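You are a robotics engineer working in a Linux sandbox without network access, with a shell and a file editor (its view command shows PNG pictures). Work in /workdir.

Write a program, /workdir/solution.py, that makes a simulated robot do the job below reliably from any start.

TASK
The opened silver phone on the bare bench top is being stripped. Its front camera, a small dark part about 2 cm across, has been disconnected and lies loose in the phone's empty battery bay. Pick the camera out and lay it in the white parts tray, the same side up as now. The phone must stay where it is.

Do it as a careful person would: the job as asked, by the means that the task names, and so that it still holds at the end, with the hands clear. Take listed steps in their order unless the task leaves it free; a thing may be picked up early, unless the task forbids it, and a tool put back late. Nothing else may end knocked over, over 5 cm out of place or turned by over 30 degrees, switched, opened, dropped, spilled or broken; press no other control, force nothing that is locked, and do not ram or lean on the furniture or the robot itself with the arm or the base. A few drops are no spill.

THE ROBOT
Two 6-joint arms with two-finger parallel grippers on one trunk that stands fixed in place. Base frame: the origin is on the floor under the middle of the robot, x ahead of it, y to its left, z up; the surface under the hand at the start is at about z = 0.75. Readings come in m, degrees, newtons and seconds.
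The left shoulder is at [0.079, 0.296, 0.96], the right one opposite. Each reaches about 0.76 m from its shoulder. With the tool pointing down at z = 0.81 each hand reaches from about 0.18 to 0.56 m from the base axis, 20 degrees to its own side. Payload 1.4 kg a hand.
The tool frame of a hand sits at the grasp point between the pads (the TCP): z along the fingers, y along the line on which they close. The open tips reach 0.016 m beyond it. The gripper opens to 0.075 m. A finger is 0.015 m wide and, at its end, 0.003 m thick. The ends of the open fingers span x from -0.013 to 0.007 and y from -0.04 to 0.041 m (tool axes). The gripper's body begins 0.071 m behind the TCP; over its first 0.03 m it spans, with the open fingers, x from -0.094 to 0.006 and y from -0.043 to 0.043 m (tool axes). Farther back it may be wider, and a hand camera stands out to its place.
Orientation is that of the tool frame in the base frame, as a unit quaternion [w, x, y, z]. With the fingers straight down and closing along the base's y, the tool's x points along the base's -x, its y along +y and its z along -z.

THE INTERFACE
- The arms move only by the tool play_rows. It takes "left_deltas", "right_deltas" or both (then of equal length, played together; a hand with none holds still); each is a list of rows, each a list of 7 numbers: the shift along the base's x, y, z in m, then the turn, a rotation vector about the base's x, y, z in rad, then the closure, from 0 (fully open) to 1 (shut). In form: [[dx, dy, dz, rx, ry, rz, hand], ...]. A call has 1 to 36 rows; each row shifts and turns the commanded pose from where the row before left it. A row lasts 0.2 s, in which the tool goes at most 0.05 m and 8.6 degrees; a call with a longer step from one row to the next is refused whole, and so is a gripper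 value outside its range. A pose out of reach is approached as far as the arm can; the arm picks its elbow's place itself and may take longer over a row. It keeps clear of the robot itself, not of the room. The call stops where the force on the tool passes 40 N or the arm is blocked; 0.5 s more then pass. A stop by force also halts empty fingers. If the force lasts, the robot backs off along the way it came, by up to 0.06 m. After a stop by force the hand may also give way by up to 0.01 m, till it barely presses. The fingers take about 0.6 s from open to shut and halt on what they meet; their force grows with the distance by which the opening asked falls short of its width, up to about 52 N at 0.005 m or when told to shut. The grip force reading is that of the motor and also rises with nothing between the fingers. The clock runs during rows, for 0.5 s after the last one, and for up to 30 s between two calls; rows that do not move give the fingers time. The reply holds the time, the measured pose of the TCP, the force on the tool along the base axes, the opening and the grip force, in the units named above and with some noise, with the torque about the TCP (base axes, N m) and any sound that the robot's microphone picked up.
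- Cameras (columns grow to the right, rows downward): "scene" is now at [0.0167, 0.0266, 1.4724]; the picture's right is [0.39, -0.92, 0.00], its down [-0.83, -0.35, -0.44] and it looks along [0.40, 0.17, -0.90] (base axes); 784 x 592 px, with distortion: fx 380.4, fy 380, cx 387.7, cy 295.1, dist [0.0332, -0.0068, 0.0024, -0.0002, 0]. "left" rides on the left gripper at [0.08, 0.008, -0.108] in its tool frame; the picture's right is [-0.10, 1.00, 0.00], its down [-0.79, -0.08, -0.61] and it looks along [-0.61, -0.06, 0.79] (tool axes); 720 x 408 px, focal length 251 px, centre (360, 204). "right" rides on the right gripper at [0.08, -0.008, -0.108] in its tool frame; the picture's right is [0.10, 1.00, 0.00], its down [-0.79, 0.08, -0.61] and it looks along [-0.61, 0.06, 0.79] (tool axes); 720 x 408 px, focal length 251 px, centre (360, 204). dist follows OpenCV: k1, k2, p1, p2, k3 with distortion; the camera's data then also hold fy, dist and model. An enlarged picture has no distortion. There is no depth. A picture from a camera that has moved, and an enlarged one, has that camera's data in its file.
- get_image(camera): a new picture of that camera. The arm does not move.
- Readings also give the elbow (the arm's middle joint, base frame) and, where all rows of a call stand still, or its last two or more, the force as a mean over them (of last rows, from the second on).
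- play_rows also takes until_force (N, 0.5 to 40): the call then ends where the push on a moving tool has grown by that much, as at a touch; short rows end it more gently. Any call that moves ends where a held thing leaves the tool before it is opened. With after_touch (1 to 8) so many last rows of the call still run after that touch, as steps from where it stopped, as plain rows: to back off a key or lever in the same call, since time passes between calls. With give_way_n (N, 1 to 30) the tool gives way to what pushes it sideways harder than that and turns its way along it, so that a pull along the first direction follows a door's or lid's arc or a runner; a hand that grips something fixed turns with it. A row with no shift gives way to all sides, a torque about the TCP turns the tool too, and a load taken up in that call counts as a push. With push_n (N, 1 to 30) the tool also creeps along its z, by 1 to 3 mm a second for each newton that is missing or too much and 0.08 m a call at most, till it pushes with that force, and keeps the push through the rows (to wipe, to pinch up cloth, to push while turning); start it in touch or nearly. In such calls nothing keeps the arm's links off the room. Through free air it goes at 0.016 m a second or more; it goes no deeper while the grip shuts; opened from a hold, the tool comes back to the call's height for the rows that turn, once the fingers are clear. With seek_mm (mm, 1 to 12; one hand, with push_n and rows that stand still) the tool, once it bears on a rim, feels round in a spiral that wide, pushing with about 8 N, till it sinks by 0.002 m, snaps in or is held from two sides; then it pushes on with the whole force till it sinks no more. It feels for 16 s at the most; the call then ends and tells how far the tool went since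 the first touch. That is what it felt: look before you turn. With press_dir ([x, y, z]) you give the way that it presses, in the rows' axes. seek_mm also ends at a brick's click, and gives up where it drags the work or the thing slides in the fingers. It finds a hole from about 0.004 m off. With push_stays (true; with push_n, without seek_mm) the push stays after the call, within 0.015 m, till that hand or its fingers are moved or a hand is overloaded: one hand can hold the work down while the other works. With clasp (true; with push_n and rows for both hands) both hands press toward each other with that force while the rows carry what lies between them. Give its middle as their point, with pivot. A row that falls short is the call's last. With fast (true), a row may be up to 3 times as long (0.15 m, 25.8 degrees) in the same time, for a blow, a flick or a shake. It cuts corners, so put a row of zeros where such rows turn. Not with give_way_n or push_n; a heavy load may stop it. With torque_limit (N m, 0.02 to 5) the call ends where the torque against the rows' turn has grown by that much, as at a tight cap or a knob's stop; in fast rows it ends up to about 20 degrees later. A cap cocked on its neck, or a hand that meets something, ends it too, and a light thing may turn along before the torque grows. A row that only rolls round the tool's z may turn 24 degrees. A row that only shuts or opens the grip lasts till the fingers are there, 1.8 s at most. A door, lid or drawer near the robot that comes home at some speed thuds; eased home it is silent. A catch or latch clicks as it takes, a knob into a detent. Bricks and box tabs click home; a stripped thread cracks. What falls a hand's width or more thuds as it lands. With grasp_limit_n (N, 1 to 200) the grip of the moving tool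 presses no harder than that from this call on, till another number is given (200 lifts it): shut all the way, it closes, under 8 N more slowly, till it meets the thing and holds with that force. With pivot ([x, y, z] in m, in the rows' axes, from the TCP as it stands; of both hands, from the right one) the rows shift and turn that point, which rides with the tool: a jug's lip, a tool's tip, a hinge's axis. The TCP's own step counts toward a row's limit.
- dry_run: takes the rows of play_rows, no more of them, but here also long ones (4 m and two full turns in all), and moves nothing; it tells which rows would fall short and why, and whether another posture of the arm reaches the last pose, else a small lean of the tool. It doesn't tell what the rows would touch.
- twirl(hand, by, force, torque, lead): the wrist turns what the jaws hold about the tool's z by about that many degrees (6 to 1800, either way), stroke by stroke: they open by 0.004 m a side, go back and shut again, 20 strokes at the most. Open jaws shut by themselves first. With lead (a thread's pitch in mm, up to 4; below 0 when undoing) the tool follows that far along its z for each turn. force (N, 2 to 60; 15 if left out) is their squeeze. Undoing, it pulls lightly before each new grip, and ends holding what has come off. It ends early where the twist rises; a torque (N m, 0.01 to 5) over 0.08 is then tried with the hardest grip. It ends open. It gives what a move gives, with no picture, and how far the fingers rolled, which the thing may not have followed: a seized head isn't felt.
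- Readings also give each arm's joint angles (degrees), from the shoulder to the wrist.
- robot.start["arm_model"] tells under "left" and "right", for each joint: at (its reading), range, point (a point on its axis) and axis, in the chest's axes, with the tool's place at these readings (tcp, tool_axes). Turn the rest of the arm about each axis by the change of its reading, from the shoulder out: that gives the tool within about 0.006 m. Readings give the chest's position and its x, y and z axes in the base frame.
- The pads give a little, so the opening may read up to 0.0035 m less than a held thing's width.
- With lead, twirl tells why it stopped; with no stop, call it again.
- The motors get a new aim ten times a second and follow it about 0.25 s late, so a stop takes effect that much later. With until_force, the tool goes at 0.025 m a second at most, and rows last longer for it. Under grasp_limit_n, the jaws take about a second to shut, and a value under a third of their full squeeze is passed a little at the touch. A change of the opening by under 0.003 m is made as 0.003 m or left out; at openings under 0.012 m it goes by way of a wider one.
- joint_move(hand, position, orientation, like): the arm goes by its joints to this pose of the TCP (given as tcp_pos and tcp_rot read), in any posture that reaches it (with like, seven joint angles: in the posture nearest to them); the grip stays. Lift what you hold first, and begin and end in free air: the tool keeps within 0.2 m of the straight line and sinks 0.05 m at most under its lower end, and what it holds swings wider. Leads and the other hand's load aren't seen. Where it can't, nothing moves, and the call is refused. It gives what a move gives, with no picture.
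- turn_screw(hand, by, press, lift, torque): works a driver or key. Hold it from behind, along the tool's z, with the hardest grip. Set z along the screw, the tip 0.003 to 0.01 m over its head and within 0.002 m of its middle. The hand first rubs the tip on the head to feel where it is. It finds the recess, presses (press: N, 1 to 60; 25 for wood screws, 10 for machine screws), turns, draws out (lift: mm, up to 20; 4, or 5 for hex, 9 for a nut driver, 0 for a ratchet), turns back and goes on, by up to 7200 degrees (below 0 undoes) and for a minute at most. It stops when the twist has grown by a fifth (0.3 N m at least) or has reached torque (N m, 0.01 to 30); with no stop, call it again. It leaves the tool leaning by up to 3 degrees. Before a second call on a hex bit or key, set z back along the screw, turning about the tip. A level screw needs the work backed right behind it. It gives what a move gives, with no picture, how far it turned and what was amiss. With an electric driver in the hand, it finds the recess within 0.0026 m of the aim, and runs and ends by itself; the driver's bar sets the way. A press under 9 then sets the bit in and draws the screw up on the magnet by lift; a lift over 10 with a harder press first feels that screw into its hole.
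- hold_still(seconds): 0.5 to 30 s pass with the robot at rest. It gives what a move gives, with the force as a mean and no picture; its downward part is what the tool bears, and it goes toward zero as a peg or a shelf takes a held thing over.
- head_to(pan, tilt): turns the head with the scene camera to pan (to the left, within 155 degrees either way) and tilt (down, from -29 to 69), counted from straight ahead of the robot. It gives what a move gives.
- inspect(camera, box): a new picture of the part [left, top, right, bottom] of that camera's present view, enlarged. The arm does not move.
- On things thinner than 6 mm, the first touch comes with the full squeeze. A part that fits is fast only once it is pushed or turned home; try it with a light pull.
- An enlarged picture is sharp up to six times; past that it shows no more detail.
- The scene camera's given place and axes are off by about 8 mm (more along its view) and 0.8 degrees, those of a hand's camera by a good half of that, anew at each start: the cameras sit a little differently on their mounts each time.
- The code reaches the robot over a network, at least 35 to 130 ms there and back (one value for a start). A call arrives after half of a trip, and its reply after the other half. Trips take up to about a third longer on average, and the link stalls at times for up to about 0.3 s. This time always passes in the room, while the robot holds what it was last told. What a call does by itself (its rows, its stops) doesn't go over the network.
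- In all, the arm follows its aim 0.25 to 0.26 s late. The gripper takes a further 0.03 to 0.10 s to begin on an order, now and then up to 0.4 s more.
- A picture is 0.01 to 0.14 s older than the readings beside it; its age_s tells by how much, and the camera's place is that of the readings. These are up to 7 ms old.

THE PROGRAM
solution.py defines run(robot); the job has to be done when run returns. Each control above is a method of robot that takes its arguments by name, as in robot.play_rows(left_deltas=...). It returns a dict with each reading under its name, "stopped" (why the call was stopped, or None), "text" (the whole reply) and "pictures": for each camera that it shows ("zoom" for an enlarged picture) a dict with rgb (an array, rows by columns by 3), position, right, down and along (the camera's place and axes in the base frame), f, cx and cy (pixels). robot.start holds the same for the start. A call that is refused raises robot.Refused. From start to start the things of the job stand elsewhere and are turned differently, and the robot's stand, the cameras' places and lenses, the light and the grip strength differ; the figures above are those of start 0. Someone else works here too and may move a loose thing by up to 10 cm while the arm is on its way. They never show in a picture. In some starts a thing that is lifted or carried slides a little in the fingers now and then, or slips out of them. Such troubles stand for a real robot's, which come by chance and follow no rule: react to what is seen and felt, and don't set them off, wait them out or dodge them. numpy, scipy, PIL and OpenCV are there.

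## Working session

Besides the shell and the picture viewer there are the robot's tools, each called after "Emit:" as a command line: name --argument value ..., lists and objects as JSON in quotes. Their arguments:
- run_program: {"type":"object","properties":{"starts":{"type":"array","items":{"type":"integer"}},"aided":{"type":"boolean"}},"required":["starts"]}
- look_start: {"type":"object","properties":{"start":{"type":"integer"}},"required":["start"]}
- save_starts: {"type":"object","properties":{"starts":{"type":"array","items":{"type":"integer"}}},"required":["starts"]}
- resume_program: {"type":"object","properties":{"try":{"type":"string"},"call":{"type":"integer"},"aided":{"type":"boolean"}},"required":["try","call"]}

Start 0 reads:
time: 0.0
left_tcp_pos: [0.3201, 0.2289, 0.9543]
left_tcp_rot: [0.0, -0.001, 1.0, -0.004]
left_wrist_force: [-1.2, -0.1, -0.3]
left_moment: [0.0, 0.03, 0.03]
left_opening: 0.0752
left_grip_force: 0.1
left_joint angles: [12.9, 8.9, 0.0, 100.8, 70.2, 89.5, 13.0]
left_elbow: [0.12, 0.2859, 1.2209]
right_tcp_pos: [0.3231, -0.0807, 0.9216]
right_tcp_rot: [0.001, -0.002, 1.0, 0.005]
right_wrist_force: [-0.2, 0.1, 0.8]
right_moment: [-0.02, 0.0, 0.0]
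right_opening: 0.0752
right_grip_force: 0.1
right_joint angles: [35.3, 23.8, 0.0, 89.0, 66.8, 89.5, 35.2]
right_elbow: [0.163, -0.227, 1.2022]
chest position: [-0.0001, 0.0001, 0.9599]
chest axes: [[1.0, -0.0002, 0.0], [0.0002, 1.0, 0.0], [0.0, 0.0, 1.0]]
head pan, tilt: [23.1, 64.0]
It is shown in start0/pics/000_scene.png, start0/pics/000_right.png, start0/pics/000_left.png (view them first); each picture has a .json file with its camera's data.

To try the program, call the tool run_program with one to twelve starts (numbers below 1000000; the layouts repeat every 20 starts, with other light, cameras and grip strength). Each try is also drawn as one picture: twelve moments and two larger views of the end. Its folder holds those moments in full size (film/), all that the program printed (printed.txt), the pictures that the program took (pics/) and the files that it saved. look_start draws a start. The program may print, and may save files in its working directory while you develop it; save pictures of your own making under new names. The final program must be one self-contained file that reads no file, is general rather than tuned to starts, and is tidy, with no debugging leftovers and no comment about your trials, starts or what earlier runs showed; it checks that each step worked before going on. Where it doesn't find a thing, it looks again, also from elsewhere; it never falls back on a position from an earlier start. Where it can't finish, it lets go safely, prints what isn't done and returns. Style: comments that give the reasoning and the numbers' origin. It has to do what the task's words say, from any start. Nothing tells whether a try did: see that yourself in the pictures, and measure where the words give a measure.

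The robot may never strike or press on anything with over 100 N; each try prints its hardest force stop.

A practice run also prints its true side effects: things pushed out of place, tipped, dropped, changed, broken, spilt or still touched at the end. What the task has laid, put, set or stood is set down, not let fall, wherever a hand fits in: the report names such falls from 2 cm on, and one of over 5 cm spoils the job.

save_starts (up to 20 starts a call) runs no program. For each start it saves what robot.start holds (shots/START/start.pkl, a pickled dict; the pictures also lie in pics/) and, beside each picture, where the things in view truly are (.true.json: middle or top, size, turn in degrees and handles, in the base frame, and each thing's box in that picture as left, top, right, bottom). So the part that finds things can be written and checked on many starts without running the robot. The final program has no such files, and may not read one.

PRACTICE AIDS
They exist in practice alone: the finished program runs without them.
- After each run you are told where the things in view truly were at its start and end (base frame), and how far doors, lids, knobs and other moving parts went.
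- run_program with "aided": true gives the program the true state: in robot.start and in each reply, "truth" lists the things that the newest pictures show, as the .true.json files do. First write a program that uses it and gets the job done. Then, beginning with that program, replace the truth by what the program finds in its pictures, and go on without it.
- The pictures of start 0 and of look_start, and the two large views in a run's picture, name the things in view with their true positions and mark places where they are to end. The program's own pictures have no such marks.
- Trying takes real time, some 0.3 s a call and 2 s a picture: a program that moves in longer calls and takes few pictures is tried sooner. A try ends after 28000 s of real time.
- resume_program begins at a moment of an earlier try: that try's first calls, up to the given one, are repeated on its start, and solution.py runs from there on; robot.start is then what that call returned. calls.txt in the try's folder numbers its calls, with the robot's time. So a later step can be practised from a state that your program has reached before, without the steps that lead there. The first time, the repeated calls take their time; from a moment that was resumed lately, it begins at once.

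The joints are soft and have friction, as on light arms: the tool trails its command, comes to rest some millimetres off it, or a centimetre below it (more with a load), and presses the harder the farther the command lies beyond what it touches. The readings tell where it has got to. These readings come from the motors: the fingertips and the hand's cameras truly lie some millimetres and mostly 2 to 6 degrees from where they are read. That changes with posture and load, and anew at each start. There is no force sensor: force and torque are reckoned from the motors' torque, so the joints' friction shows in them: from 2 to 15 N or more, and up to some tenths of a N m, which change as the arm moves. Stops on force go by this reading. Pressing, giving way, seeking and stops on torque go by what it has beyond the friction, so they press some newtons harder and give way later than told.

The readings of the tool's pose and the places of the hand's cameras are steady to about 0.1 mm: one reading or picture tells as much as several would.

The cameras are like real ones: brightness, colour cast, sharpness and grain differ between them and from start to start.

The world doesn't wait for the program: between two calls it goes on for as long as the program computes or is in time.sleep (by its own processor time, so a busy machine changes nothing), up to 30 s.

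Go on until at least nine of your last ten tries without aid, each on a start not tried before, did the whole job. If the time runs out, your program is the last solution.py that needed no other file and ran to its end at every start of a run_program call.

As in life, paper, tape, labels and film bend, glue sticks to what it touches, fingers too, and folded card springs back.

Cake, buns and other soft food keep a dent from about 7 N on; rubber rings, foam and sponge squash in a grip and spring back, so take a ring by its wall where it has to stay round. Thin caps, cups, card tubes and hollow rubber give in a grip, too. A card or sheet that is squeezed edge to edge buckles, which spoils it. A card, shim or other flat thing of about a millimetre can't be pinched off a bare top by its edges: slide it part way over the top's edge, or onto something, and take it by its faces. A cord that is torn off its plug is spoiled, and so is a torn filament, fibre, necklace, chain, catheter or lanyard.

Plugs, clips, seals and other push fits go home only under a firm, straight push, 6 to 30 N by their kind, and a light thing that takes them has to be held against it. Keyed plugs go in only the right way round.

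```bash
cd /workdir; ls -laR . | head -50; for f in start0/pics/*.json; do echo $f; cat $f; echo; done; nproc; python3 -c "import cv2, scipy, numpy; print(cv2.__version__, scipy.__version__, numpy.__version__)"; pip list 2>/dev/null
```

```text
.:
total 16
drwxr-xr-x  4 agent agent 4096 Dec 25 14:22 .
drwxr-xr-x 22 root  root  4096 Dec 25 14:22 ..
drwxr-xr-x  2 agent agent 4096 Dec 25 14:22 pics
drwxr-xr-x  3 agent agent 4096 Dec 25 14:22 start0

./pics:
total 8
drwxr-xr-x 2 agent agent 4096 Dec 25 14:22 .
drwxr-xr-x 4 agent agent 4096 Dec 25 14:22 ..

./start0:
total 12
drwxr-xr-x 3 agent agent 4096 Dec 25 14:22 .
drwxr-xr-x 4 agent agent 4096 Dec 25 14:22 ..
drwxr-xr-x 2 agent agent 4096 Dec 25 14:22 pics

./start0/pics:
total 1516
drwxr-xr-x 2 agent agent   4096 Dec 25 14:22 .
drwxr-xr-x 3 agent agent   4096 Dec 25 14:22 ..
-rw-r--r-- 1 agent agent    200 Jan  1  1970 000_left.json
-rw-r--r-- 1 agent agent 410347 Jan  1  1970 000_left.png
-rw-r--r-- 1 agent agent    198 Jan  1  1970 000_right.json
-rw-r--r-- 1 agent agent 392941 Jan  1  1970 000_right.png
-rw-r--r-- 1 agent agent    277 Jan  1  1970 000_scene.json
-rw-r--r-- 1 agent agent 721631 Jan  1  1970 000_scene.png
start0/pics/000_left.json
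{"position": [0.2398, 0.2367, 1.0628], "right": [0.0966, 0.9953, -0.0085], "down": [0.7864, -0.0711, 0.6137], "along": [0.6102, -0.0659, -0.7895], "f": 251.3, "cx": 360.0, "cy": 204.0, "age_s": 0.109}
start0/pics/000_right.json
{"position": [0.2432, -0.0899, 1.0295], "right": [-0.0998, 0.9949, 0.0104], "down": [0.7852, 0.0724, 0.615], "along": [0.6112, 0.0696, -0.7885], "f": 251.3, "cx": 360.0, "cy": 204.0, "age_s": 0.088}
start0/pics/000_scene.json
{"position": [0.0167, 0.0266, 1.4724], "right": [0.3915, -0.9202, 0.0], "down": [-0.8269, -0.3518, -0.4388], "along": [0.4038, 0.1718, -0.8986], "f": 380.4, "cx": 387.7, "cy": 295.1, "fy": 380.0, "dist": [0.0332, -0.0068, 0.0024, -0.0002, 0], "model": "radial", "age_s": 0.116}
2
4.12.0 1.16.1 2.3.5
```

View /workdir/start0/pics/000_scene.png

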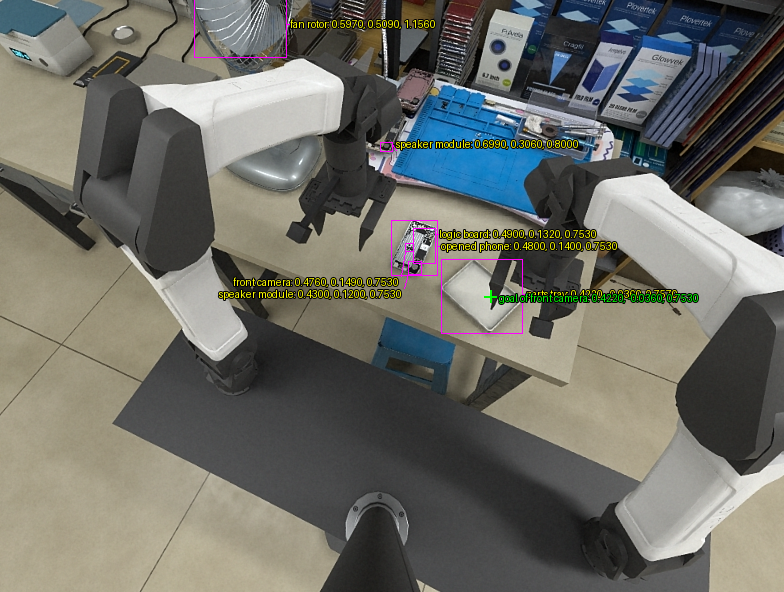

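View /workdir/start0/pics/000_right.png

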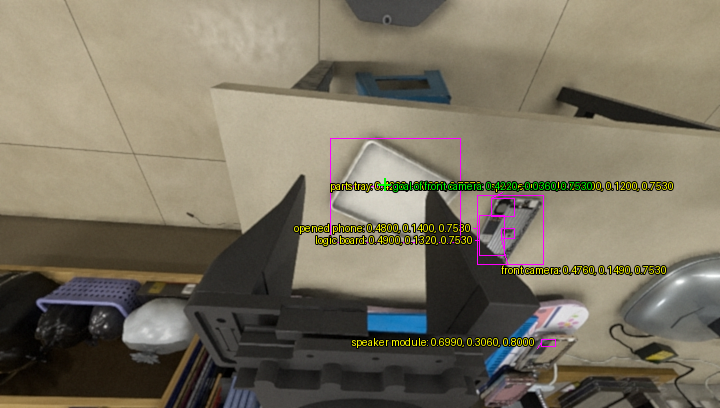

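View /workdir/start0/pics/000_left.png

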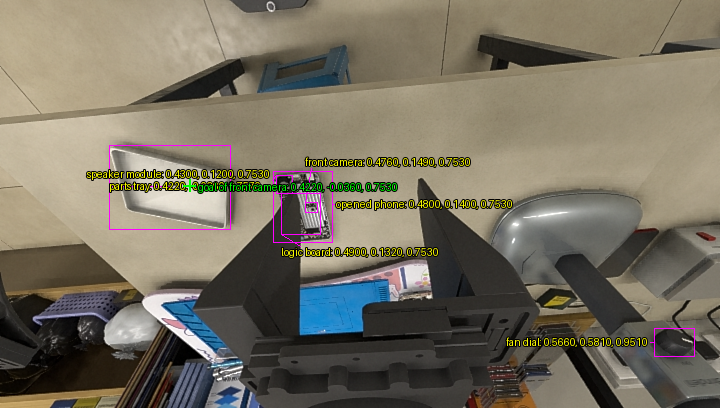

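Emit:
save_starts --starts '[0,1,2,3,4,5,6,7,8,9,10,11,12,13,14,15,16,17,18,19]'

```text
shots/0: start.pkl, pics/000_scene.true.json, pics/000_right.true.json, pics/000_left.true.json
shots/1: start.pkl, pics/000_scene.true.json, pics/000_right.true.json, pics/000_left.true.json
shots/2: start.pkl, pics/000_scene.true.json, pics/000_right.true.json, pics/000_left.true.json
shots/3: start.pkl, pics/000_scene.true.json, pics/000_right.true.json, pics/000_left.true.json
shots/4: start.pkl, pics/000_scene.true.json, pics/000_right.true.json, pics/000_left.true.json
shots/5: start.pkl, pics/000_scene.true.json, pics/000_right.true.json, pics/000_left.true.json
shots/6: start.pkl, pics/000_scene.true.json, pics/000_right.true.json, pics/000_left.true.json
shots/7: start.pkl, pics/000_scene.true.json, pics/000_right.true.json, pics/000_left.true.json
shots/8: start.pkl, pics/000_scene.true.json, pics/000_right.true.json, pics/000_left.true.json
shots/9: start.pkl, pics/000_scene.true.json, pics/000_right.true.json, pics/000_left.true.json
shots/10: start.pkl, pics/000_scene.true.json, pics/000_right.true.json, pics/000_left.true.json
shots/11: start.pkl, pics/000_scene.true.json, pics/000_right.true.json, pics/000_left.true.json
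shots/12: start.pkl, pics/000_scene.true.json, pics/000_right.true.json, pics/000_left.true.json
shots/13: start.pkl, pics/000_scene.true.json, pics/000_right.true.json, pics/000_left.true.json
shots/14: start.pkl, pics/000_scene.true.json, pics/000_right.true.json, pics/000_left.true.json
shots/15: start.pkl, pics/000_scene.true.json, pics/000_right.true.json, pics/000_left.true.json
shots/16: start.pkl, pics/000_scene.true.json, pics/000_right.true.json, pics/000_left.true.json
shots/17: start.pkl, pics/000_scene.true.json, pics/000_right.true.json, pics/000_left.true.json
shots/18: start.pkl, pics/000_scene.true.json, pics/000_right.true.json, pics/000_left.true.json
shots/19: start.pkl, pics/000_scene.true.json, pics/000_right.true.json, pics/000_left.true.json
```

```bash
cd /workdir; ls shots/0 shots/0/pics; cat shots/0/pics/000_scene.true.json; python3 -c "
import pickle
s=pickle.load(open('shots/0/start.pkl','rb'))
for k,v in s.items():
    if k=='pictures':
        for c,p in v.items(): print(c,{a:(b if a!='rgb' else b.shape) for a,b in p.items()})
    else: print(k,repr(v))
"
```

```text
shots/0:
pics
start.pkl

shots/0/pics:
000_left.json
000_left.png
000_left.true.json
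000_right.json
000_right.png
000_right.true.json
000_scene.json
000_scene.png
000_scene.true.json
{"time_s": 0.0, "things": [{"name": "front camera", "centre": [0.476, 0.149, 0.753], "size": [0.018, 0.017, 0.004], "yaw": -90.0, "tilt": 0, "foot_top_z": [0.751, 0.755], "box": [405, 243, 413, 251]}, {"name": "white parts tray", "top": [0.422, -0.036, 0.753], "size": [0.1, 0.13], "yaw": -24.0}, {"name": "opened phone", "centre": [0.48, 0.14, 0.753], "size": [0.067, 0.138, 0.007], "yaw": -90.0, "tilt": 0, "foot_top_z": [0.75, 0.757], "box": [391, 220, 437, 275]}, {"name": "parts tray", "centre": [0.422, -0.036, 0.757], "size": [0.11, 0.14, 0.014], "yaw": -24.0, "tilt": 0, "foot_top_z": [0.75, 0.764], "box": [441, 259, 522, 333]}, {"name": "speaker module", "centre": [0.43, 0.12, 0.753], "size": [0.022, 0.029, 0.004], "yaw": -90.0, "tilt": 0, "foot_top_z": [0.751, 0.756], "box": [408, 261, 421, 274]}, {"name": "logic board", "centre": [0.49, 0.132, 0.753], "size": [0.045, 0.087, 0.004], "yaw": -90.0, "tilt": 0, "foot_top_z": [0.751, 0.755], "box": [413, 228, 435, 263]}, {"name": "speaker module", "centre": [0.699, 0.306, 0.8], "size": [0.022, 0.029, 0.004], "yaw": -85.0, "tilt": 0, "foot_top_z": [0.797, 0.802], "box": [380, 142, 392, 151]}, {"name": "fan dial", "centre": [0.566, 0.581, 0.951], "handles": [[0.563, 0.581, 0.951]], "moves": "turns", "axis": [1.0, 0.0, 0.01], "pivot": [0.575, 0.581, 0.951], "now": 0.0, "shut_open": [0.0, 120.0]}, {"name": "fan rotor", "centre": [0.597, 0.509, 1.156], "moves": "turns", "axis": [0.0, -1.0, 0.0], "pivot": [0.597, 0.573, 1.157], "now": -0.2, "shut_open": [0.0, 360.0], "box": [194, -3, 286, 57]}]}stopped None
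text 'time: 0.0\nleft_tcp_pos: [0.3201, 0.2289, 0.9543]\nleft_tcp_rot: [0.0, -0.001, 1.0, -0.004]\nleft_wrist_force: [-1.2, -0.1, -0.3]\nleft_moment: [0.0, 0.03, 0.03]\nleft_opening: 0.0752\nleft_grip_force: 0.1\nleft_joint angles: [12.9, 8.9, 0.0, 100.8, 70.2, 89.5, 13.0]\nleft_elbow: [0.12, 0.2859, 1.2209]\nright_tcp_pos: [0.3231, -0.0807, 0.9216]\nright_tcp_rot: [0.001, -0.002, 1.0, 0.005]\nright_wrist_force: [-0.2, 0.1, 0.8]\nright_moment: [-0.02, 0.0, 0.0]\nright_opening: 0.0752\nright_grip_force: 0.1\nright_joint angles: [35.3, 23.8, 0.0, 89.0, 66.8, 89.5, 35.2]\nright_elbow: [0.163, -0.227, 1.2022]\nchest position: [-0.0001, 0.0001, 0.9599]\nchest axes: [[1.0, -0.0002, 0.0], [0.0002, 1.0, 0.0], [0.0, 0.0, 1.0]]\nhead pan, tilt: [23.1, 64.0]'
time 0.0
left_tcp_pos [0.3201, 0.2289, 0.9543]
left_tcp_rot [0.0, -0.001, 1.0, -0.004]
left_wrist_force [-1.2, -0.1, -0.3]
left_moment [0.0, 0.03, 0.03]
left_opening 0.0752
left_grip_force 0.1
left_joint angles [12.9, 8.9, 0.0, 100.8, 70.2, 89.5, 13.0]
left_elbow [0.12, 0.2859, 1.2209]
right_tcp_pos [0.3231, -0.0807, 0.9216]
right_tcp_rot [0.001, -0.002, 1.0, 0.005]
right_wrist_force [-0.2, 0.1, 0.8]
right_moment [-0.02, 0.0, 0.0]
right_opening 0.0752
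right_grip_force 0.1
right_joint angles [35.3, 23.8, 0.0, 89.0, 66.8, 89.5, 35.2]
right_elbow [0.163, -0.227, 1.2022]
chest position [-0.0001, 0.0001, 0.9599]
chest axes [[1.0, -0.0002, 0.0], [0.0002, 1.0, 0.0], [0.0, 0.0, 1.0]]
head pan, tilt [23.1, 64.0]
scene {'position': array([0.0167, 0.0266, 1.4724]), 'right': array([ 0.3915, -0.9202,  0.    ]), 'down': array([-0.8269, -0.3518, -0.4388]), 'along': array([ 0.4038,  0.1718, -0.8986]), 'f': 380.4, 'cx': 387.7, 'cy': 295.1, 'fy': 380.0, 'dist': array([ 0.0332, -0.0068,  0.0024, -0.0002,  0.    ]), 'model': 'radial', 'age_s': 0.116, 'rgb': (592, 784, 3)}
right {'position': array([ 0.2432, -0.0899,  1.0295]), 'right': array([-0.0998,  0.9949,  0.0104]), 'down': array([0.7852, 0.0724, 0.615 ]), 'along': array([ 0.6112,  0.0696, -0.7885]), 'f': 251.3, 'cx': 360.0, 'cy': 204.0, 'age_s': 0.088, 'rgb': (408, 720, 3)}
left {'position': array([0.2398, 0.2367, 1.0628]), 'right': array([ 0.0966,  0.9953, -0.0085]), 'down': array([ 0.7864, -0.0711,  0.6137]), 'along': array([ 0.6102, -0.0659, -0.7895]), 'f': 251.3, 'cx': 360.0, 'cy': 204.0, 'age_s': 0.109, 'rgb': (408, 720, 3)}
arm_model {'left': {'at': [12.86, 8.94, 0.0, 100.82, 70.16, 89.55, 12.96], 'range': [[-148.0, 173.0], [-88.0, 118.0], [0.0, 0.0], [2.0, 175.0], [-88.0, 88.0], [2.0, 178.0], [-118.0, 118.0]], 'point': [[0.06, 0.3, -0.0409], [0.0795, 0.2955, 0.0], [0.0795, 0.2955, 0.0], [0.1195, 0.2864, 0.2608], [0.364, 0.2306, 0.2345], [0.4027, 0.2218, 0.1605], [0.3642, 0.2303, 0.1252]], 'axis': [[0.0, 0.0, -1.0], [0.2225, 0.9749, 0.0], [0.0, 0.0, 0.0], [0.2225, 0.9749, 0.0], [0.2225, 0.9749, 0.0], [0.9749, -0.2225, 0.0016], [0.0002, 0.0081, 1.0]], 'slides': [False, False, False, False, False, False, False], 'tcp': [0.3201, 0.2291, -0.0058], 'tool_axes': [[-1.0, -0.0018, 0.0002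], [-0.0018, 1.0, -0.0081], [-0.0002, -0.0081, -1.0]]}, 'right': {'at': [35.33, 23.81, 0.0, 88.96, 66.79, 89.53, 35.17], 'range': [[-148.0, 173.0], [-88.0, 118.0], [0.0, 0.0], [2.0, 175.0], [-88.0, 88.0], [2.0, 178.0], [-118.0, 118.0]], 'point': [[0.06, -0.3, -0.0409], [0.0763, -0.2884, 0.0], [0.0763, -0.2884, 0.0], [0.1632, -0.2268, 0.2415], [0.3665, -0.0827, 0.202], [0.3992, -0.0595, 0.1284], [0.367, -0.082, 0.0927]], 'axis': [[0.0, 0.0, 1.0], [-0.5783, 0.8158, 0.0], [0.0, 0.0, 0.0], [-0.5783, 0.8158, 0.0], [-0.5783, 0.8158, 0.0], [-0.8158, -0.5783, -0.0078], [0.0016, 0.0112, -0.9999]], 'slides': [False, False, False, False, False, False, False], 'tcp': [0.3232, -0.0806, -0.0383], 'tool_axes': [[-1.0, -0.0029, -0.0016], [-0.003, 0.9999, 0.0112], [0.0016, 0.0112, -0.9999]]}}
```

```bash
cd /workdir; cat > summ.py <<'E'
import pickle,json,sys
import numpy as np
for i in map(int,sys.argv[1:]):
    s=pickle.load(open(f'shots/{i}/start.pkl','rb'))
    th={}
    for c in ['scene','left','right']:
        for t in json.load(open(f'shots/{i}/pics/000_{c}.true.json'))['things']:
            th.setdefault((t['name'],tuple(t.get('centre',t.get('top')))),t)
    print(i,'L',s['left_tcp_pos'],'R',s['right_tcp_pos'],'head',s['head pan, tilt'],s['pictures']['scene']['position'], s['chest position'])
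    for (n,c),t in th.items():
        if 'fan' in n or n=='white parts tray': continue
        print('    ',n,c,t.get('size'),t.get('yaw'),t.get('foot_top_z'))
E
python3 summ.py $(seq 0 19)
python3 -c "
from PIL import Image
for k in range(4):
    W=Image.new('RGB',(784*3,592*2))
    for j in range(6):
        i=k*6+j
        if i<20: W.paste(Image.open(f'shots/{i}/pics/000_scene.png'),((j%3)*784,(j//3)*592))
    W.save(f'pics/m{k}.png')
"
```

```text
0 L [0.3201, 0.2289, 0.9543] R [0.3231, -0.0807, 0.9216] head [23.1, 64.0] [0.0167 0.0266 1.4724] [-0.0001, 0.0001, 0.9599]
     front camera (0.476, 0.149, 0.753) [0.018, 0.017, 0.004] -90.0 [0.751, 0.755]
     opened phone (0.48, 0.14, 0.753) [0.067, 0.138, 0.007] -90.0 [0.75, 0.757]
     parts tray (0.422, -0.036, 0.757) [0.11, 0.14, 0.014] -24.0 [0.75, 0.764]
     speaker module (0.43, 0.12, 0.753) [0.022, 0.029, 0.004] -90.0 [0.751, 0.756]
     logic board (0.49, 0.132, 0.753) [0.045, 0.087, 0.004] -90.0 [0.751, 0.755]
     speaker module (0.699, 0.306, 0.8) [0.022, 0.029, 0.004] -85.0 [0.797, 0.802]
1 L [0.3567, 0.1707, 0.9202] R [0.3488, -0.1817, 0.9206] head [-4.4, 68.8] [ 0.0135 -0.0045  1.4704] [-0.0002, 0.0001, 0.9599]
     front camera (0.426, 0.099, 0.753) [0.018, 0.017, 0.004] -90.0 [0.751, 0.755]
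     opened phone (0.43, 0.09, 0.753) [0.067, 0.138, 0.007] -90.0 [0.75, 0.757]
     parts tray (0.337, -0.108, 0.757) [0.11, 0.14, 0.014] -27.0 [0.75, 0.764]
     speaker module (0.38, 0.07, 0.753) [0.022, 0.029, 0.004] -90.0 [0.751, 0.756]
     logic board (0.439, 0.082, 0.753) [0.045, 0.087, 0.004] -90.0 [0.751, 0.755]
     rear camera (0.491, 0.07, 0.753) [0.009, 0.009, 0.004] -90.0 [0.751, 0.756]
     speaker module (0.649, 0.256, 0.8) [0.022, 0.029, 0.004] -85.0 [0.797, 0.802]
     opened phone (0.697, 0.28, 0.8) [0.067, 0.138, 0.007] -85.0 [0.796, 0.803]
     logic board (0.707, 0.273, 0.799) [0.045, 0.087, 0.004] -85.0 [0.797, 0.801]
     tweezer arm (0.709, -0.136, 0.792) None None None
     opened phone (0.709, 0.278, 0.793) [0.067, 0.138, 0.007] -81.0 [0.789, 0.796]
     mobile phone (0.71, 0.274, 0.786) [0.067, 0.138, 0.007] -88.0 [0.782, 0.789]
     logic board (0.72, 0.271, 0.792) [0.045, 0.087, 0.004] -81.0 [0.79, 0.794]
2 L [0.3055, 0.1307, 0.9547] R [0.2944, -0.1586, 1.0019] head [8.7, 54.4] [0.0319 0.0119 1.4879] [0.0001, 0.0001, 0.96]
     front camera (0.476, 0.099, 0.753) [0.018, 0.017, 0.004] -90.0 [0.751, 0.755]
     opened phone (0.48, 0.09, 0.753) [0.067, 0.138, 0.007] -90.0 [0.75, 0.757]
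     speaker module (0.43, 0.07, 0.753) [0.022, 0.029, 0.004] -90.0 [0.751, 0.756]
     logic board (0.49, 0.082, 0.753) [0.045, 0.087, 0.004] -90.0 [0.751, 0.755]
     parts tray (0.451, -0.092, 0.757) [0.11, 0.14, 0.014] 121.0 [0.75, 0.764]
3 L [0.3616, 0.1568, 0.9213] R [0.2983, -0.15, 1.0095] head [-7.0, 61.0] [ 0.024  -0.0085  1.4792] [-0.0, -0.0001, 0.9602]
     front camera (0.526, 0.099, 0.753) [0.018, 0.017, 0.004] -90.0 [0.751, 0.755]
     opened phone (0.53, 0.09, 0.753) [0.067, 0.138, 0.007] -90.0 [0.75, 0.757]
     speaker module (0.48, 0.07, 0.753) [0.022, 0.029, 0.004] -90.0 [0.751, 0.756]
     logic board (0.539, 0.082, 0.753) [0.045, 0.087, 0.004] -90.0 [0.751, 0.755]
     parts tray (0.459, -0.085, 0.757) [0.11, 0.14, 0.014] 34.0 [0.75, 0.764]
4 L [0.3041, 0.1351, 0.9552] R [0.3531, -0.1775, 0.9575] head [18.5, 68.8] [0.0107 0.019  1.4704] [-0.0001, -0.0, 0.96]
     front camera (0.426, 0.099, 0.753) [0.018, 0.017, 0.004] -90.0 [0.751, 0.755]
     opened phone (0.43, 0.09, 0.753) [0.067, 0.138, 0.007] -90.0 [0.75, 0.757]
     parts tray (0.376, -0.115, 0.757) [0.11, 0.14, 0.014] -167.0 [0.75, 0.764]
     speaker module (0.38, 0.07, 0.753) [0.022, 0.029, 0.004] -90.0 [0.751, 0.756]
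     logic board (0.44, 0.082, 0.753) [0.045, 0.087, 0.004] -90.0 [0.751, 0.755]
     rear camera (0.491, 0.07, 0.753) [0.009, 0.009, 0.004] -90.0 [0.751, 0.756]
     speaker module (0.649, 0.256, 0.8) [0.022, 0.029, 0.004] -85.0 [0.797, 0.802]
     tweezer arm (0.709, -0.136, 0.792) None None None
     opened phone (0.697, 0.28, 0.8) [0.067, 0.138, 0.007] -85.0 [0.796, 0.803]
     logic board (0.707, 0.272, 0.799) [0.045, 0.087, 0.004] -85.0 [0.797, 0.801]
5 L [0.3334, 0.2115, 0.984] R [0.3206, -0.0885, 0.9209] head [10.6, 68.8] [0.0126 0.011  1.4705] [-0.0, 0.0001, 0.9601]
     front camera (0.476, 0.099, 0.753) [0.018, 0.017, 0.004] -90.0 [0.751, 0.755]
     opened phone (0.48, 0.09, 0.753) [0.067, 0.138, 0.007] -90.0 [0.75, 0.757]
     parts tray (0.394, -0.031, 0.757) [0.11, 0.14, 0.014] 178.0 [0.75, 0.764]
     speaker module (0.43, 0.07, 0.753) [0.022, 0.029, 0.004] -90.0 [0.751, 0.756]
     logic board (0.49, 0.082, 0.753) [0.045, 0.087, 0.004] -90.0 [0.751, 0.755]
     speaker module (0.699, 0.256, 0.8) [0.022, 0.029, 0.004] -85.0 [0.797, 0.802]
6 L [0.2869, 0.4235, 0.9852] R [0.3582, -0.214, 0.963] head [2.9, 53.4] [0.0373 0.0043 1.4846] [0.0001, 0.0001, 0.9599]
     front camera (0.476, 0.049, 0.753) [0.018, 0.017, 0.004] -90.0 [0.751, 0.755]
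     opened phone (0.48, 0.04, 0.753) [0.067, 0.138, 0.007] -90.0 [0.75, 0.757]
     parts tray (0.447, -0.21, 0.757) [0.11, 0.14, 0.014] -165.0 [0.75, 0.764]
     speaker module (0.43, 0.02, 0.753) [0.022, 0.029, 0.004] -90.0 [0.751, 0.756]
     logic board (0.489, 0.032, 0.753) [0.045, 0.087, 0.004] -90.0 [0.751, 0.755]
     rear camera (0.541, 0.02, 0.753) [0.009, 0.009, 0.004] -90.0 [0.751, 0.756]
     tweezer arm (0.759, -0.186, 0.792) None None None
     curved tweezers (0.769, -0.189, 0.787) [0.133, 0.016, 0.001] -5.0 [0.787, 0.788]
7 L [0.2519, 0.4767, 0.9986] R [0.3037, -0.1362, 1.0086] head [-0.1, 67.5] [ 1.5600e-02 -1.0000e-04  1.4717e+00] [-0.0001, 0.0001, 0.96]
     front camera (0.476, 0.149, 0.753) [0.018, 0.017, 0.004] -90.0 [0.751, 0.755]
     opened phone (0.48, 0.14, 0.753) [0.067, 0.138, 0.007] -90.0 [0.75, 0.757]
     parts tray (0.45, -0.088, 0.757) [0.11, 0.14, 0.014] 84.0 [0.75, 0.764]
     speaker module (0.43, 0.12, 0.753) [0.022, 0.029, 0.004] -90.0 [0.751, 0.756]
     logic board (0.49, 0.132, 0.753) [0.045, 0.087, 0.004] -90.0 [0.751, 0.755]
8 L [0.3088, 0.1296, 0.9948] R [0.3657, -0.1484, 0.9211] head [-9.1, 59.2] [ 0.026  -0.0116  1.4815] [0.0, -0.0003, 0.96]
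     front camera (0.426, 0.149, 0.753) [0.018, 0.017, 0.004] -90.0 [0.751, 0.755]
     opened phone (0.43, 0.14, 0.753) [0.067, 0.138, 0.007] -90.0 [0.75, 0.757]
     parts tray (0.374, -0.109, 0.757) [0.11, 0.14, 0.014] -84.0 [0.75, 0.764]
     speaker module (0.38, 0.12, 0.753) [0.022, 0.029, 0.004] -90.0 [0.751, 0.756]
     logic board (0.44, 0.132, 0.753) [0.045, 0.087, 0.004] -90.0 [0.751, 0.755]
     rear camera (0.491, 0.12, 0.753) [0.009, 0.009, 0.004] -90.0 [0.751, 0.756]
     tweezer arm (0.709, -0.086, 0.792) None None None
     speaker module (0.649, 0.306, 0.8) [0.022, 0.029, 0.004] -85.0 [0.797, 0.802]
     speaker module (0.662, 0.301, 0.793) [0.022, 0.029, 0.004] -82.0 [0.79, 0.795]
9 L [0.2596, 0.4481, 0.9158] R [0.3003, -0.1474, 1.0038] head [-11.9, 65.2] [ 0.0186 -0.0136  1.4719] [0.0, 0.0001, 0.9601]
     front camera (0.426, 0.099, 0.753) [0.018, 0.017, 0.004] -90.0 [0.751, 0.755]
     opened phone (0.43, 0.09, 0.753) [0.067, 0.138, 0.007] -90.0 [0.75, 0.757]
     parts tray (0.36, -0.132, 0.757) [0.11, 0.14, 0.014] 131.0 [0.75, 0.764]
     speaker module (0.38, 0.07, 0.753) [0.022, 0.029, 0.004] -90.0 [0.751, 0.756]
     logic board (0.439, 0.082, 0.753) [0.045, 0.087, 0.004] -90.0 [0.751, 0.755]
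     rear camera (0.491, 0.07, 0.753) [0.009, 0.009, 0.004] -90.0 [0.751, 0.756]
     speaker module (0.649, 0.256, 0.8) [0.022, 0.029, 0.004] -85.0 [0.797, 0.802]
10 L [0.3053, 0.1371, 0.9841] R [0.3536, -0.1768, 0.9209] head [-22.7, 68.8] [ 0.0091 -0.0231  1.4704] [0.0, -0.0001, 0.9601]
     front camera (0.426, 0.049, 0.753) [0.018, 0.017, 0.004] -90.0 [0.751, 0.755]
     opened phone (0.43, 0.04, 0.753) [0.067, 0.138, 0.007] -90.0 [0.75, 0.757]
     parts tray (0.356, -0.098, 0.757) [0.11, 0.14, 0.014] -134.0 [0.75, 0.764]
     speaker module (0.38, 0.02, 0.753) [0.022, 0.029, 0.004] -90.0 [0.751, 0.756]
     logic board (0.44, 0.032, 0.753) [0.045, 0.087, 0.004] -90.0 [0.751, 0.755]
     rear camera (0.491, 0.02, 0.753) [0.009, 0.009, 0.004] -90.0 [0.751, 0.756]
     tweezer arm (0.709, -0.186, 0.792) None None None
     speaker module (0.649, 0.206, 0.8) [0.022, 0.029, 0.004] -85.0 [0.797, 0.802]
     speaker module (0.662, 0.201, 0.793) [0.022, 0.029, 0.004] -82.0 [0.79, 0.795]
     opened phone (0.697, 0.23, 0.8) [0.067, 0.138, 0.007] -85.0 [0.796, 0.803]
     repair mat (0.75, -0.05, 0.786) [0.45, 0.3, 0.009] -88.0 [0.782, 0.791]
11 L [0.3478, 0.1916, 0.9415] R [0.3191, -0.0933, 0.9756] head [28.6, 62.7] [0.014  0.0327 1.4772] [-0.0, 0.0001, 0.9601]
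     front camera (0.476, 0.149, 0.753) [0.018, 0.017, 0.004] -90.0 [0.751, 0.755]
     opened phone (0.48, 0.14, 0.753) [0.067, 0.138, 0.007] -90.0 [0.75, 0.757]
     speaker module (0.43, 0.12, 0.753) [0.022, 0.029, 0.004] -90.0 [0.751, 0.756]
     logic board (0.49, 0.132, 0.753) [0.045, 0.087, 0.004] -90.0 [0.751, 0.755]
     parts tray (0.456, -0.03, 0.757) [0.11, 0.14, 0.014] -117.0 [0.75, 0.764]
     rear camera (0.541, 0.12, 0.753) [0.009, 0.009, 0.004] -90.0 [0.751, 0.756]
     opened phone (0.747, 0.33, 0.8) [0.067, 0.138, 0.007] -85.0 [0.796, 0.803]
12 L [0.2568, 0.4656, 1.009] R [0.261, -0.0799, 0.9804] head [2.6, 58.5] [0.0277 0.0034 1.4824] [-0.0001, -0.0, 0.9598]
     front camera (0.476, 0.149, 0.753) [0.018, 0.017, 0.004] -90.0 [0.751, 0.755]
     opened phone (0.48, 0.14, 0.753) [0.067, 0.138, 0.007] -90.0 [0.75, 0.757]
     parts tray (0.388, -0.13, 0.757) [0.11, 0.14, 0.014] -37.0 [0.75, 0.764]
     speaker module (0.43, 0.12, 0.753) [0.022, 0.029, 0.004] -90.0 [0.751, 0.756]
     logic board (0.49, 0.132, 0.753) [0.045, 0.087, 0.004] -90.0 [0.751, 0.755]
13 L [0.2991, 0.1437, 1.0025] R [0.2565, -0.0951, 1.0131] head [7.7, 68.8] [0.0131 0.008  1.4705] [0.0002, -0.0001, 0.9598]
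     front camera (0.426, 0.099, 0.753) [0.018, 0.017, 0.004] -90.0 [0.751, 0.755]
     opened phone (0.43, 0.09, 0.753) [0.067, 0.138, 0.007] -90.0 [0.75, 0.757]
     speaker module (0.38, 0.07, 0.753) [0.022, 0.029, 0.004] -90.0 [0.751, 0.756]
     logic board (0.44, 0.082, 0.753) [0.045, 0.087, 0.004] -90.0 [0.751, 0.755]
     parts tray (0.444, -0.036, 0.757) [0.11, 0.14, 0.014] -110.0 [0.75, 0.764]
     speaker module (0.649, 0.256, 0.8) [0.022, 0.029, 0.004] -85.0 [0.797, 0.802]
14 L [0.3387, 0.5057, 0.936] R [0.2877, -0.1704, 0.9889] head [-4.2, 55.8] [ 0.0309 -0.0058  1.4859] [0.0001, 0.0001, 0.9601]
     front camera (0.476, 0.099, 0.753) [0.018, 0.017, 0.004] -90.0 [0.751, 0.755]
     opened phone (0.48, 0.09, 0.753) [0.067, 0.138, 0.007] -90.0 [0.75, 0.757]
     parts tray (0.36, -0.148, 0.757) [0.11, 0.14, 0.014] -173.0 [0.75, 0.764]
     speaker module (0.43, 0.07, 0.753) [0.022, 0.029, 0.004] -90.0 [0.751, 0.756]
     logic board (0.49, 0.082, 0.753) [0.045, 0.087, 0.004] -90.0 [0.751, 0.755]
     rear camera (0.541, 0.07, 0.753) [0.009, 0.009, 0.004] -90.0 [0.751, 0.756]
     mobile phone (0.67, 0.692, 0.754) [0.071, 0.146, 0.008] -88.0 [0.75, 0.758]
     warming plate dial (0.588, 0.83, 0.78) None None None
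15 L [0.3464, 0.1915, 0.9528] R [0.3001, -0.1447, 1.0024] head [-12.1, 60.9] [ 0.0232 -0.0148  1.4794] [0.0001, 0.0, 0.96]
     front camera (0.476, 0.149, 0.753) [0.018, 0.017, 0.004] -90.0 [0.751, 0.755]
     opened phone (0.48, 0.14, 0.753) [0.067, 0.138, 0.007] -90.0 [0.75, 0.757]
     speaker module (0.43, 0.12, 0.753) [0.022, 0.029, 0.004] -90.0 [0.751, 0.756]
     logic board (0.49, 0.132, 0.753) [0.045, 0.087, 0.004] -90.0 [0.751, 0.755]
     parts tray (0.413, -0.14, 0.757) [0.11, 0.14, 0.014] -9.0 [0.75, 0.764]
     rear camera (0.541, 0.12, 0.753) [0.009, 0.009, 0.004] -90.0 [0.751, 0.756]
     speaker module (0.699, 0.306, 0.8) [0.022, 0.029, 0.004] -85.0 [0.797, 0.802]
16 L [0.2907, 0.1627, 1.0017] R [0.3759, -0.1171, 0.921] head [17.3, 68.8] [0.011  0.0178 1.4704] [0.0, -0.0, 0.9601]
     front camera (0.426, 0.149, 0.753) [0.018, 0.017, 0.004] -90.0 [0.751, 0.755]
     opened phone (0.43, 0.14, 0.753) [0.067, 0.138, 0.007] -90.0 [0.75, 0.757]
     parts tray (0.376, -0.139, 0.757) [0.11, 0.14, 0.014] -89.0 [0.75, 0.764]
     speaker module (0.38, 0.12, 0.753) [0.022, 0.029, 0.004] -90.0 [0.751, 0.756]
     logic board (0.44, 0.132, 0.753) [0.045, 0.087, 0.004] -90.0 [0.751, 0.755]
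     rear camera (0.491, 0.12, 0.753) [0.009, 0.009, 0.004] -90.0 [0.751, 0.756]
     tweezer arm (0.709, -0.086, 0.792) None None None
     speaker module (0.649, 0.306, 0.8) [0.022, 0.029, 0.004] -85.0 [0.797, 0.802]
     repair mat (0.75, 0.05, 0.786) [0.45, 0.3, 0.009] -88.0 [0.782, 0.791]
17 L [0.241, 0.4772, 0.9927] R [0.3131, -0.2391, 0.9935] head [-22.9, 64.7] [ 0.0144 -0.0255  1.4749] [-0.0002, -0.0, 0.96]
     front camera (0.426, 0.049, 0.753) [0.018, 0.017, 0.004] -90.0 [0.751, 0.755]
     opened phone (0.43, 0.04, 0.753) [0.067, 0.138, 0.007] -90.0 [0.75, 0.757]
     parts tray (0.383, -0.212, 0.757) [0.11, 0.14, 0.014] -156.0 [0.75, 0.764]
     speaker module (0.38, 0.02, 0.753) [0.022, 0.029, 0.004] -90.0 [0.751, 0.756]
     logic board (0.44, 0.032, 0.753) [0.045, 0.087, 0.004] -90.0 [0.751, 0.755]
     rear camera (0.491, 0.02, 0.753) [0.009, 0.009, 0.004] -90.0 [0.751, 0.756]
     tweezer arm (0.709, -0.186, 0.792) None None None
     curved tweezers (0.718, -0.189, 0.787) [0.133, 0.016, 0.001] -5.0 [0.787, 0.788]
18 L [0.2352, 0.4906, 1.0006] R [0.265, -0.0597, 0.999] head [13.6, 62.6] [0.0206 0.0161 1.4773] [-0.0002, -0.0001, 0.9601]
     front camera (0.476, 0.149, 0.753) [0.018, 0.017, 0.004] -90.0 [0.751, 0.755]
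     opened phone (0.48, 0.14, 0.753) [0.067, 0.138, 0.007] -90.0 [0.75, 0.757]
     parts tray (0.419, -0.012, 0.757) [0.11, 0.14, 0.014] -130.0 [0.75, 0.764]
     speaker module (0.43, 0.12, 0.753) [0.022, 0.029, 0.004] -90.0 [0.751, 0.756]
     logic board (0.49, 0.132, 0.753) [0.045, 0.087, 0.004] -90.0 [0.751, 0.755]
19 L [0.3085, 0.1309, 0.9587] R [0.3655, -0.1494, 0.9212] head [6.4, 68.8] [0.0134 0.0067 1.4705] [-0.0001, -0.0001, 0.9601]
     front camera (0.426, 0.149, 0.753) [0.018, 0.017, 0.004] -90.0 [0.751, 0.755]
     opened phone (0.43, 0.14, 0.753) [0.067, 0.138, 0.007] -90.0 [0.75, 0.757]
     parts tray (0.442, -0.127, 0.757) [0.11, 0.14, 0.014] -105.0 [0.75, 0.764]
     speaker module (0.38, 0.12, 0.753) [0.022, 0.029, 0.004] -90.0 [0.751, 0.756]
     logic board (0.44, 0.132, 0.753) [0.045, 0.087, 0.004] -90.0 [0.751, 0.755]
     rear camera (0.491, 0.12, 0.753) [0.009, 0.009, 0.004] -90.0 [0.751, 0.756]
     tweezer arm (0.709, -0.086, 0.792) None None None
     speaker module (0.649, 0.306, 0.8) [0.022, 0.029, 0.004] -85.0 [0.797, 0.802]
```

View /workdir/pics/m0.png

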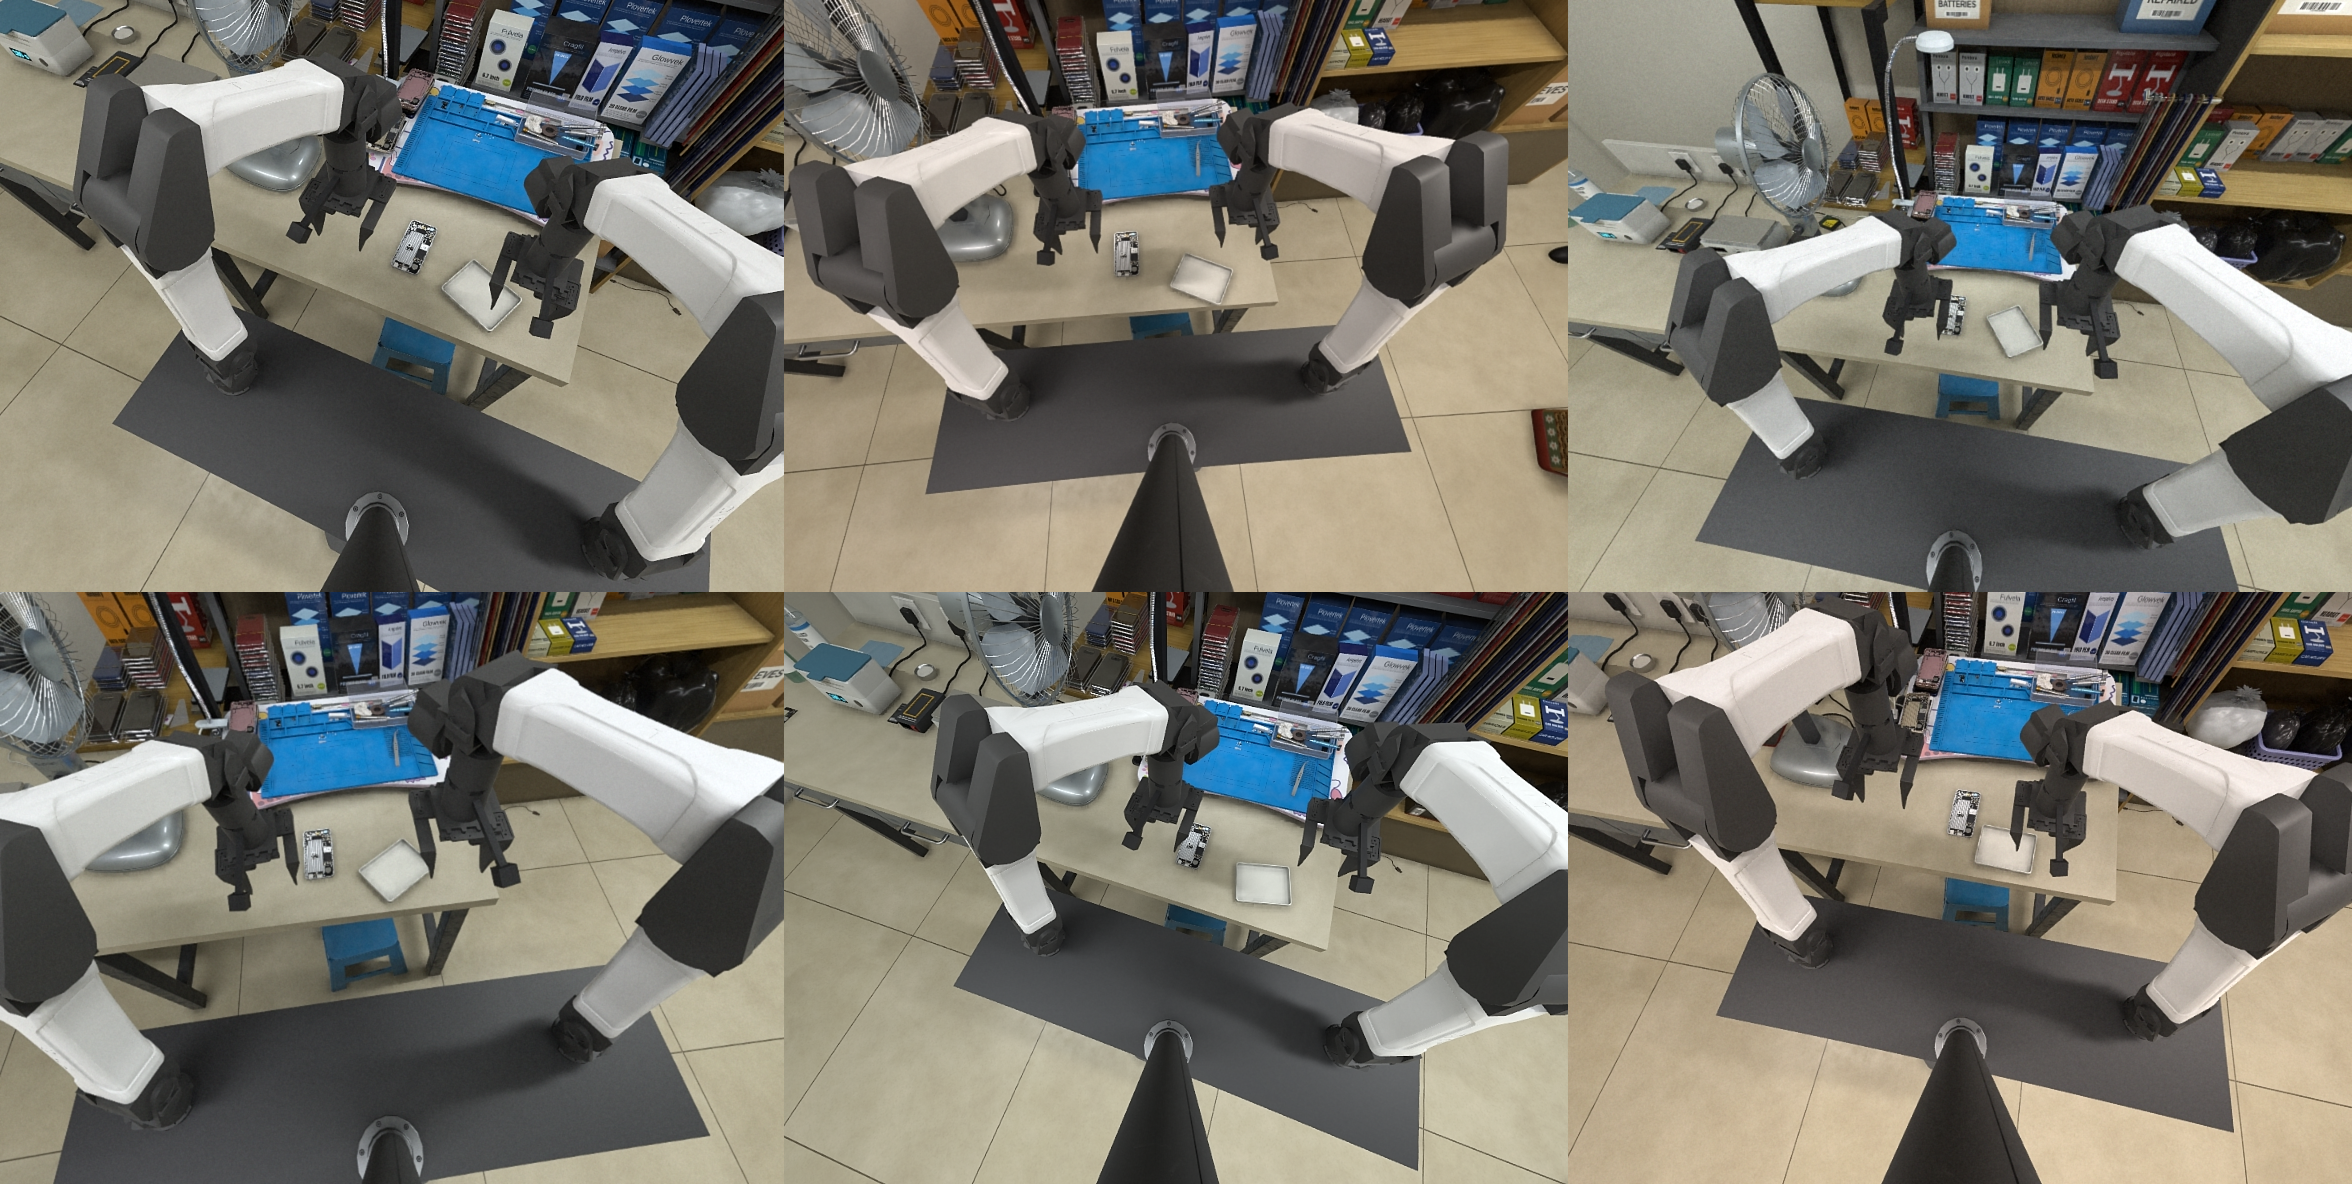

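```bash
cd /workdir; cat > solution.py <<'E'
import numpy as np, pickle
from scipy.spatial.transform import Rotation as Rot
def q2R(q): return Rot.from_quat([q[1],q[2],q[3],q[0]])
def run(robot):
    s=robot.start
    print(s.keys())
    print(s.get('truth'))
    tr=s['truth']
    part=[t for t in tr if t['name']=='front camera'][0] if isinstance(tr,list) else None
    c=np.array(part['centre'])
    p=np.array(s['left_tcp_pos']); R=q2R(s['left_tcp_rot'])
    log=[]
    def move(P,Rn,g):
        nonlocal p,R
        d=P-p; rv=(Rn*R.inv()).as_rotvec()
        n=int(max(np.linalg.norm(d)/0.03,np.linalg.norm(rv)/0.12))+1
        rows=[list(d/n)+list(rv/n)+[g]]*n+[[0]*6+[g]]*2
        r=robot.play_rows(left_deltas=rows)
        p=P;R=Rn
        print(r['text'], list(r['pictures'].keys()))
        return r
    r=robot.inspect(camera='scene',box=[380,210,450,290])
    print(r['text'])
    R0=q2R([0,0,1,0])
    for dz in (0.10,0.05,0.03):
        r=move(c+[0,0,dz+0.016],R0,0.55)
        r=robot.get_image(camera='left'); log.append(r)
        r=robot.inspect(camera='left',box=[260,100,460,300]); log.append(r)
        print(r['text'])
    r=move(c+[0,0,0.05],R0,1.0)
    r=robot.inspect(camera='left',box=[260,100,460,300]); log.append(r)
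    pickle.dump(log,open('log.pkl','wb'))
E
```

```text
(no output)
```

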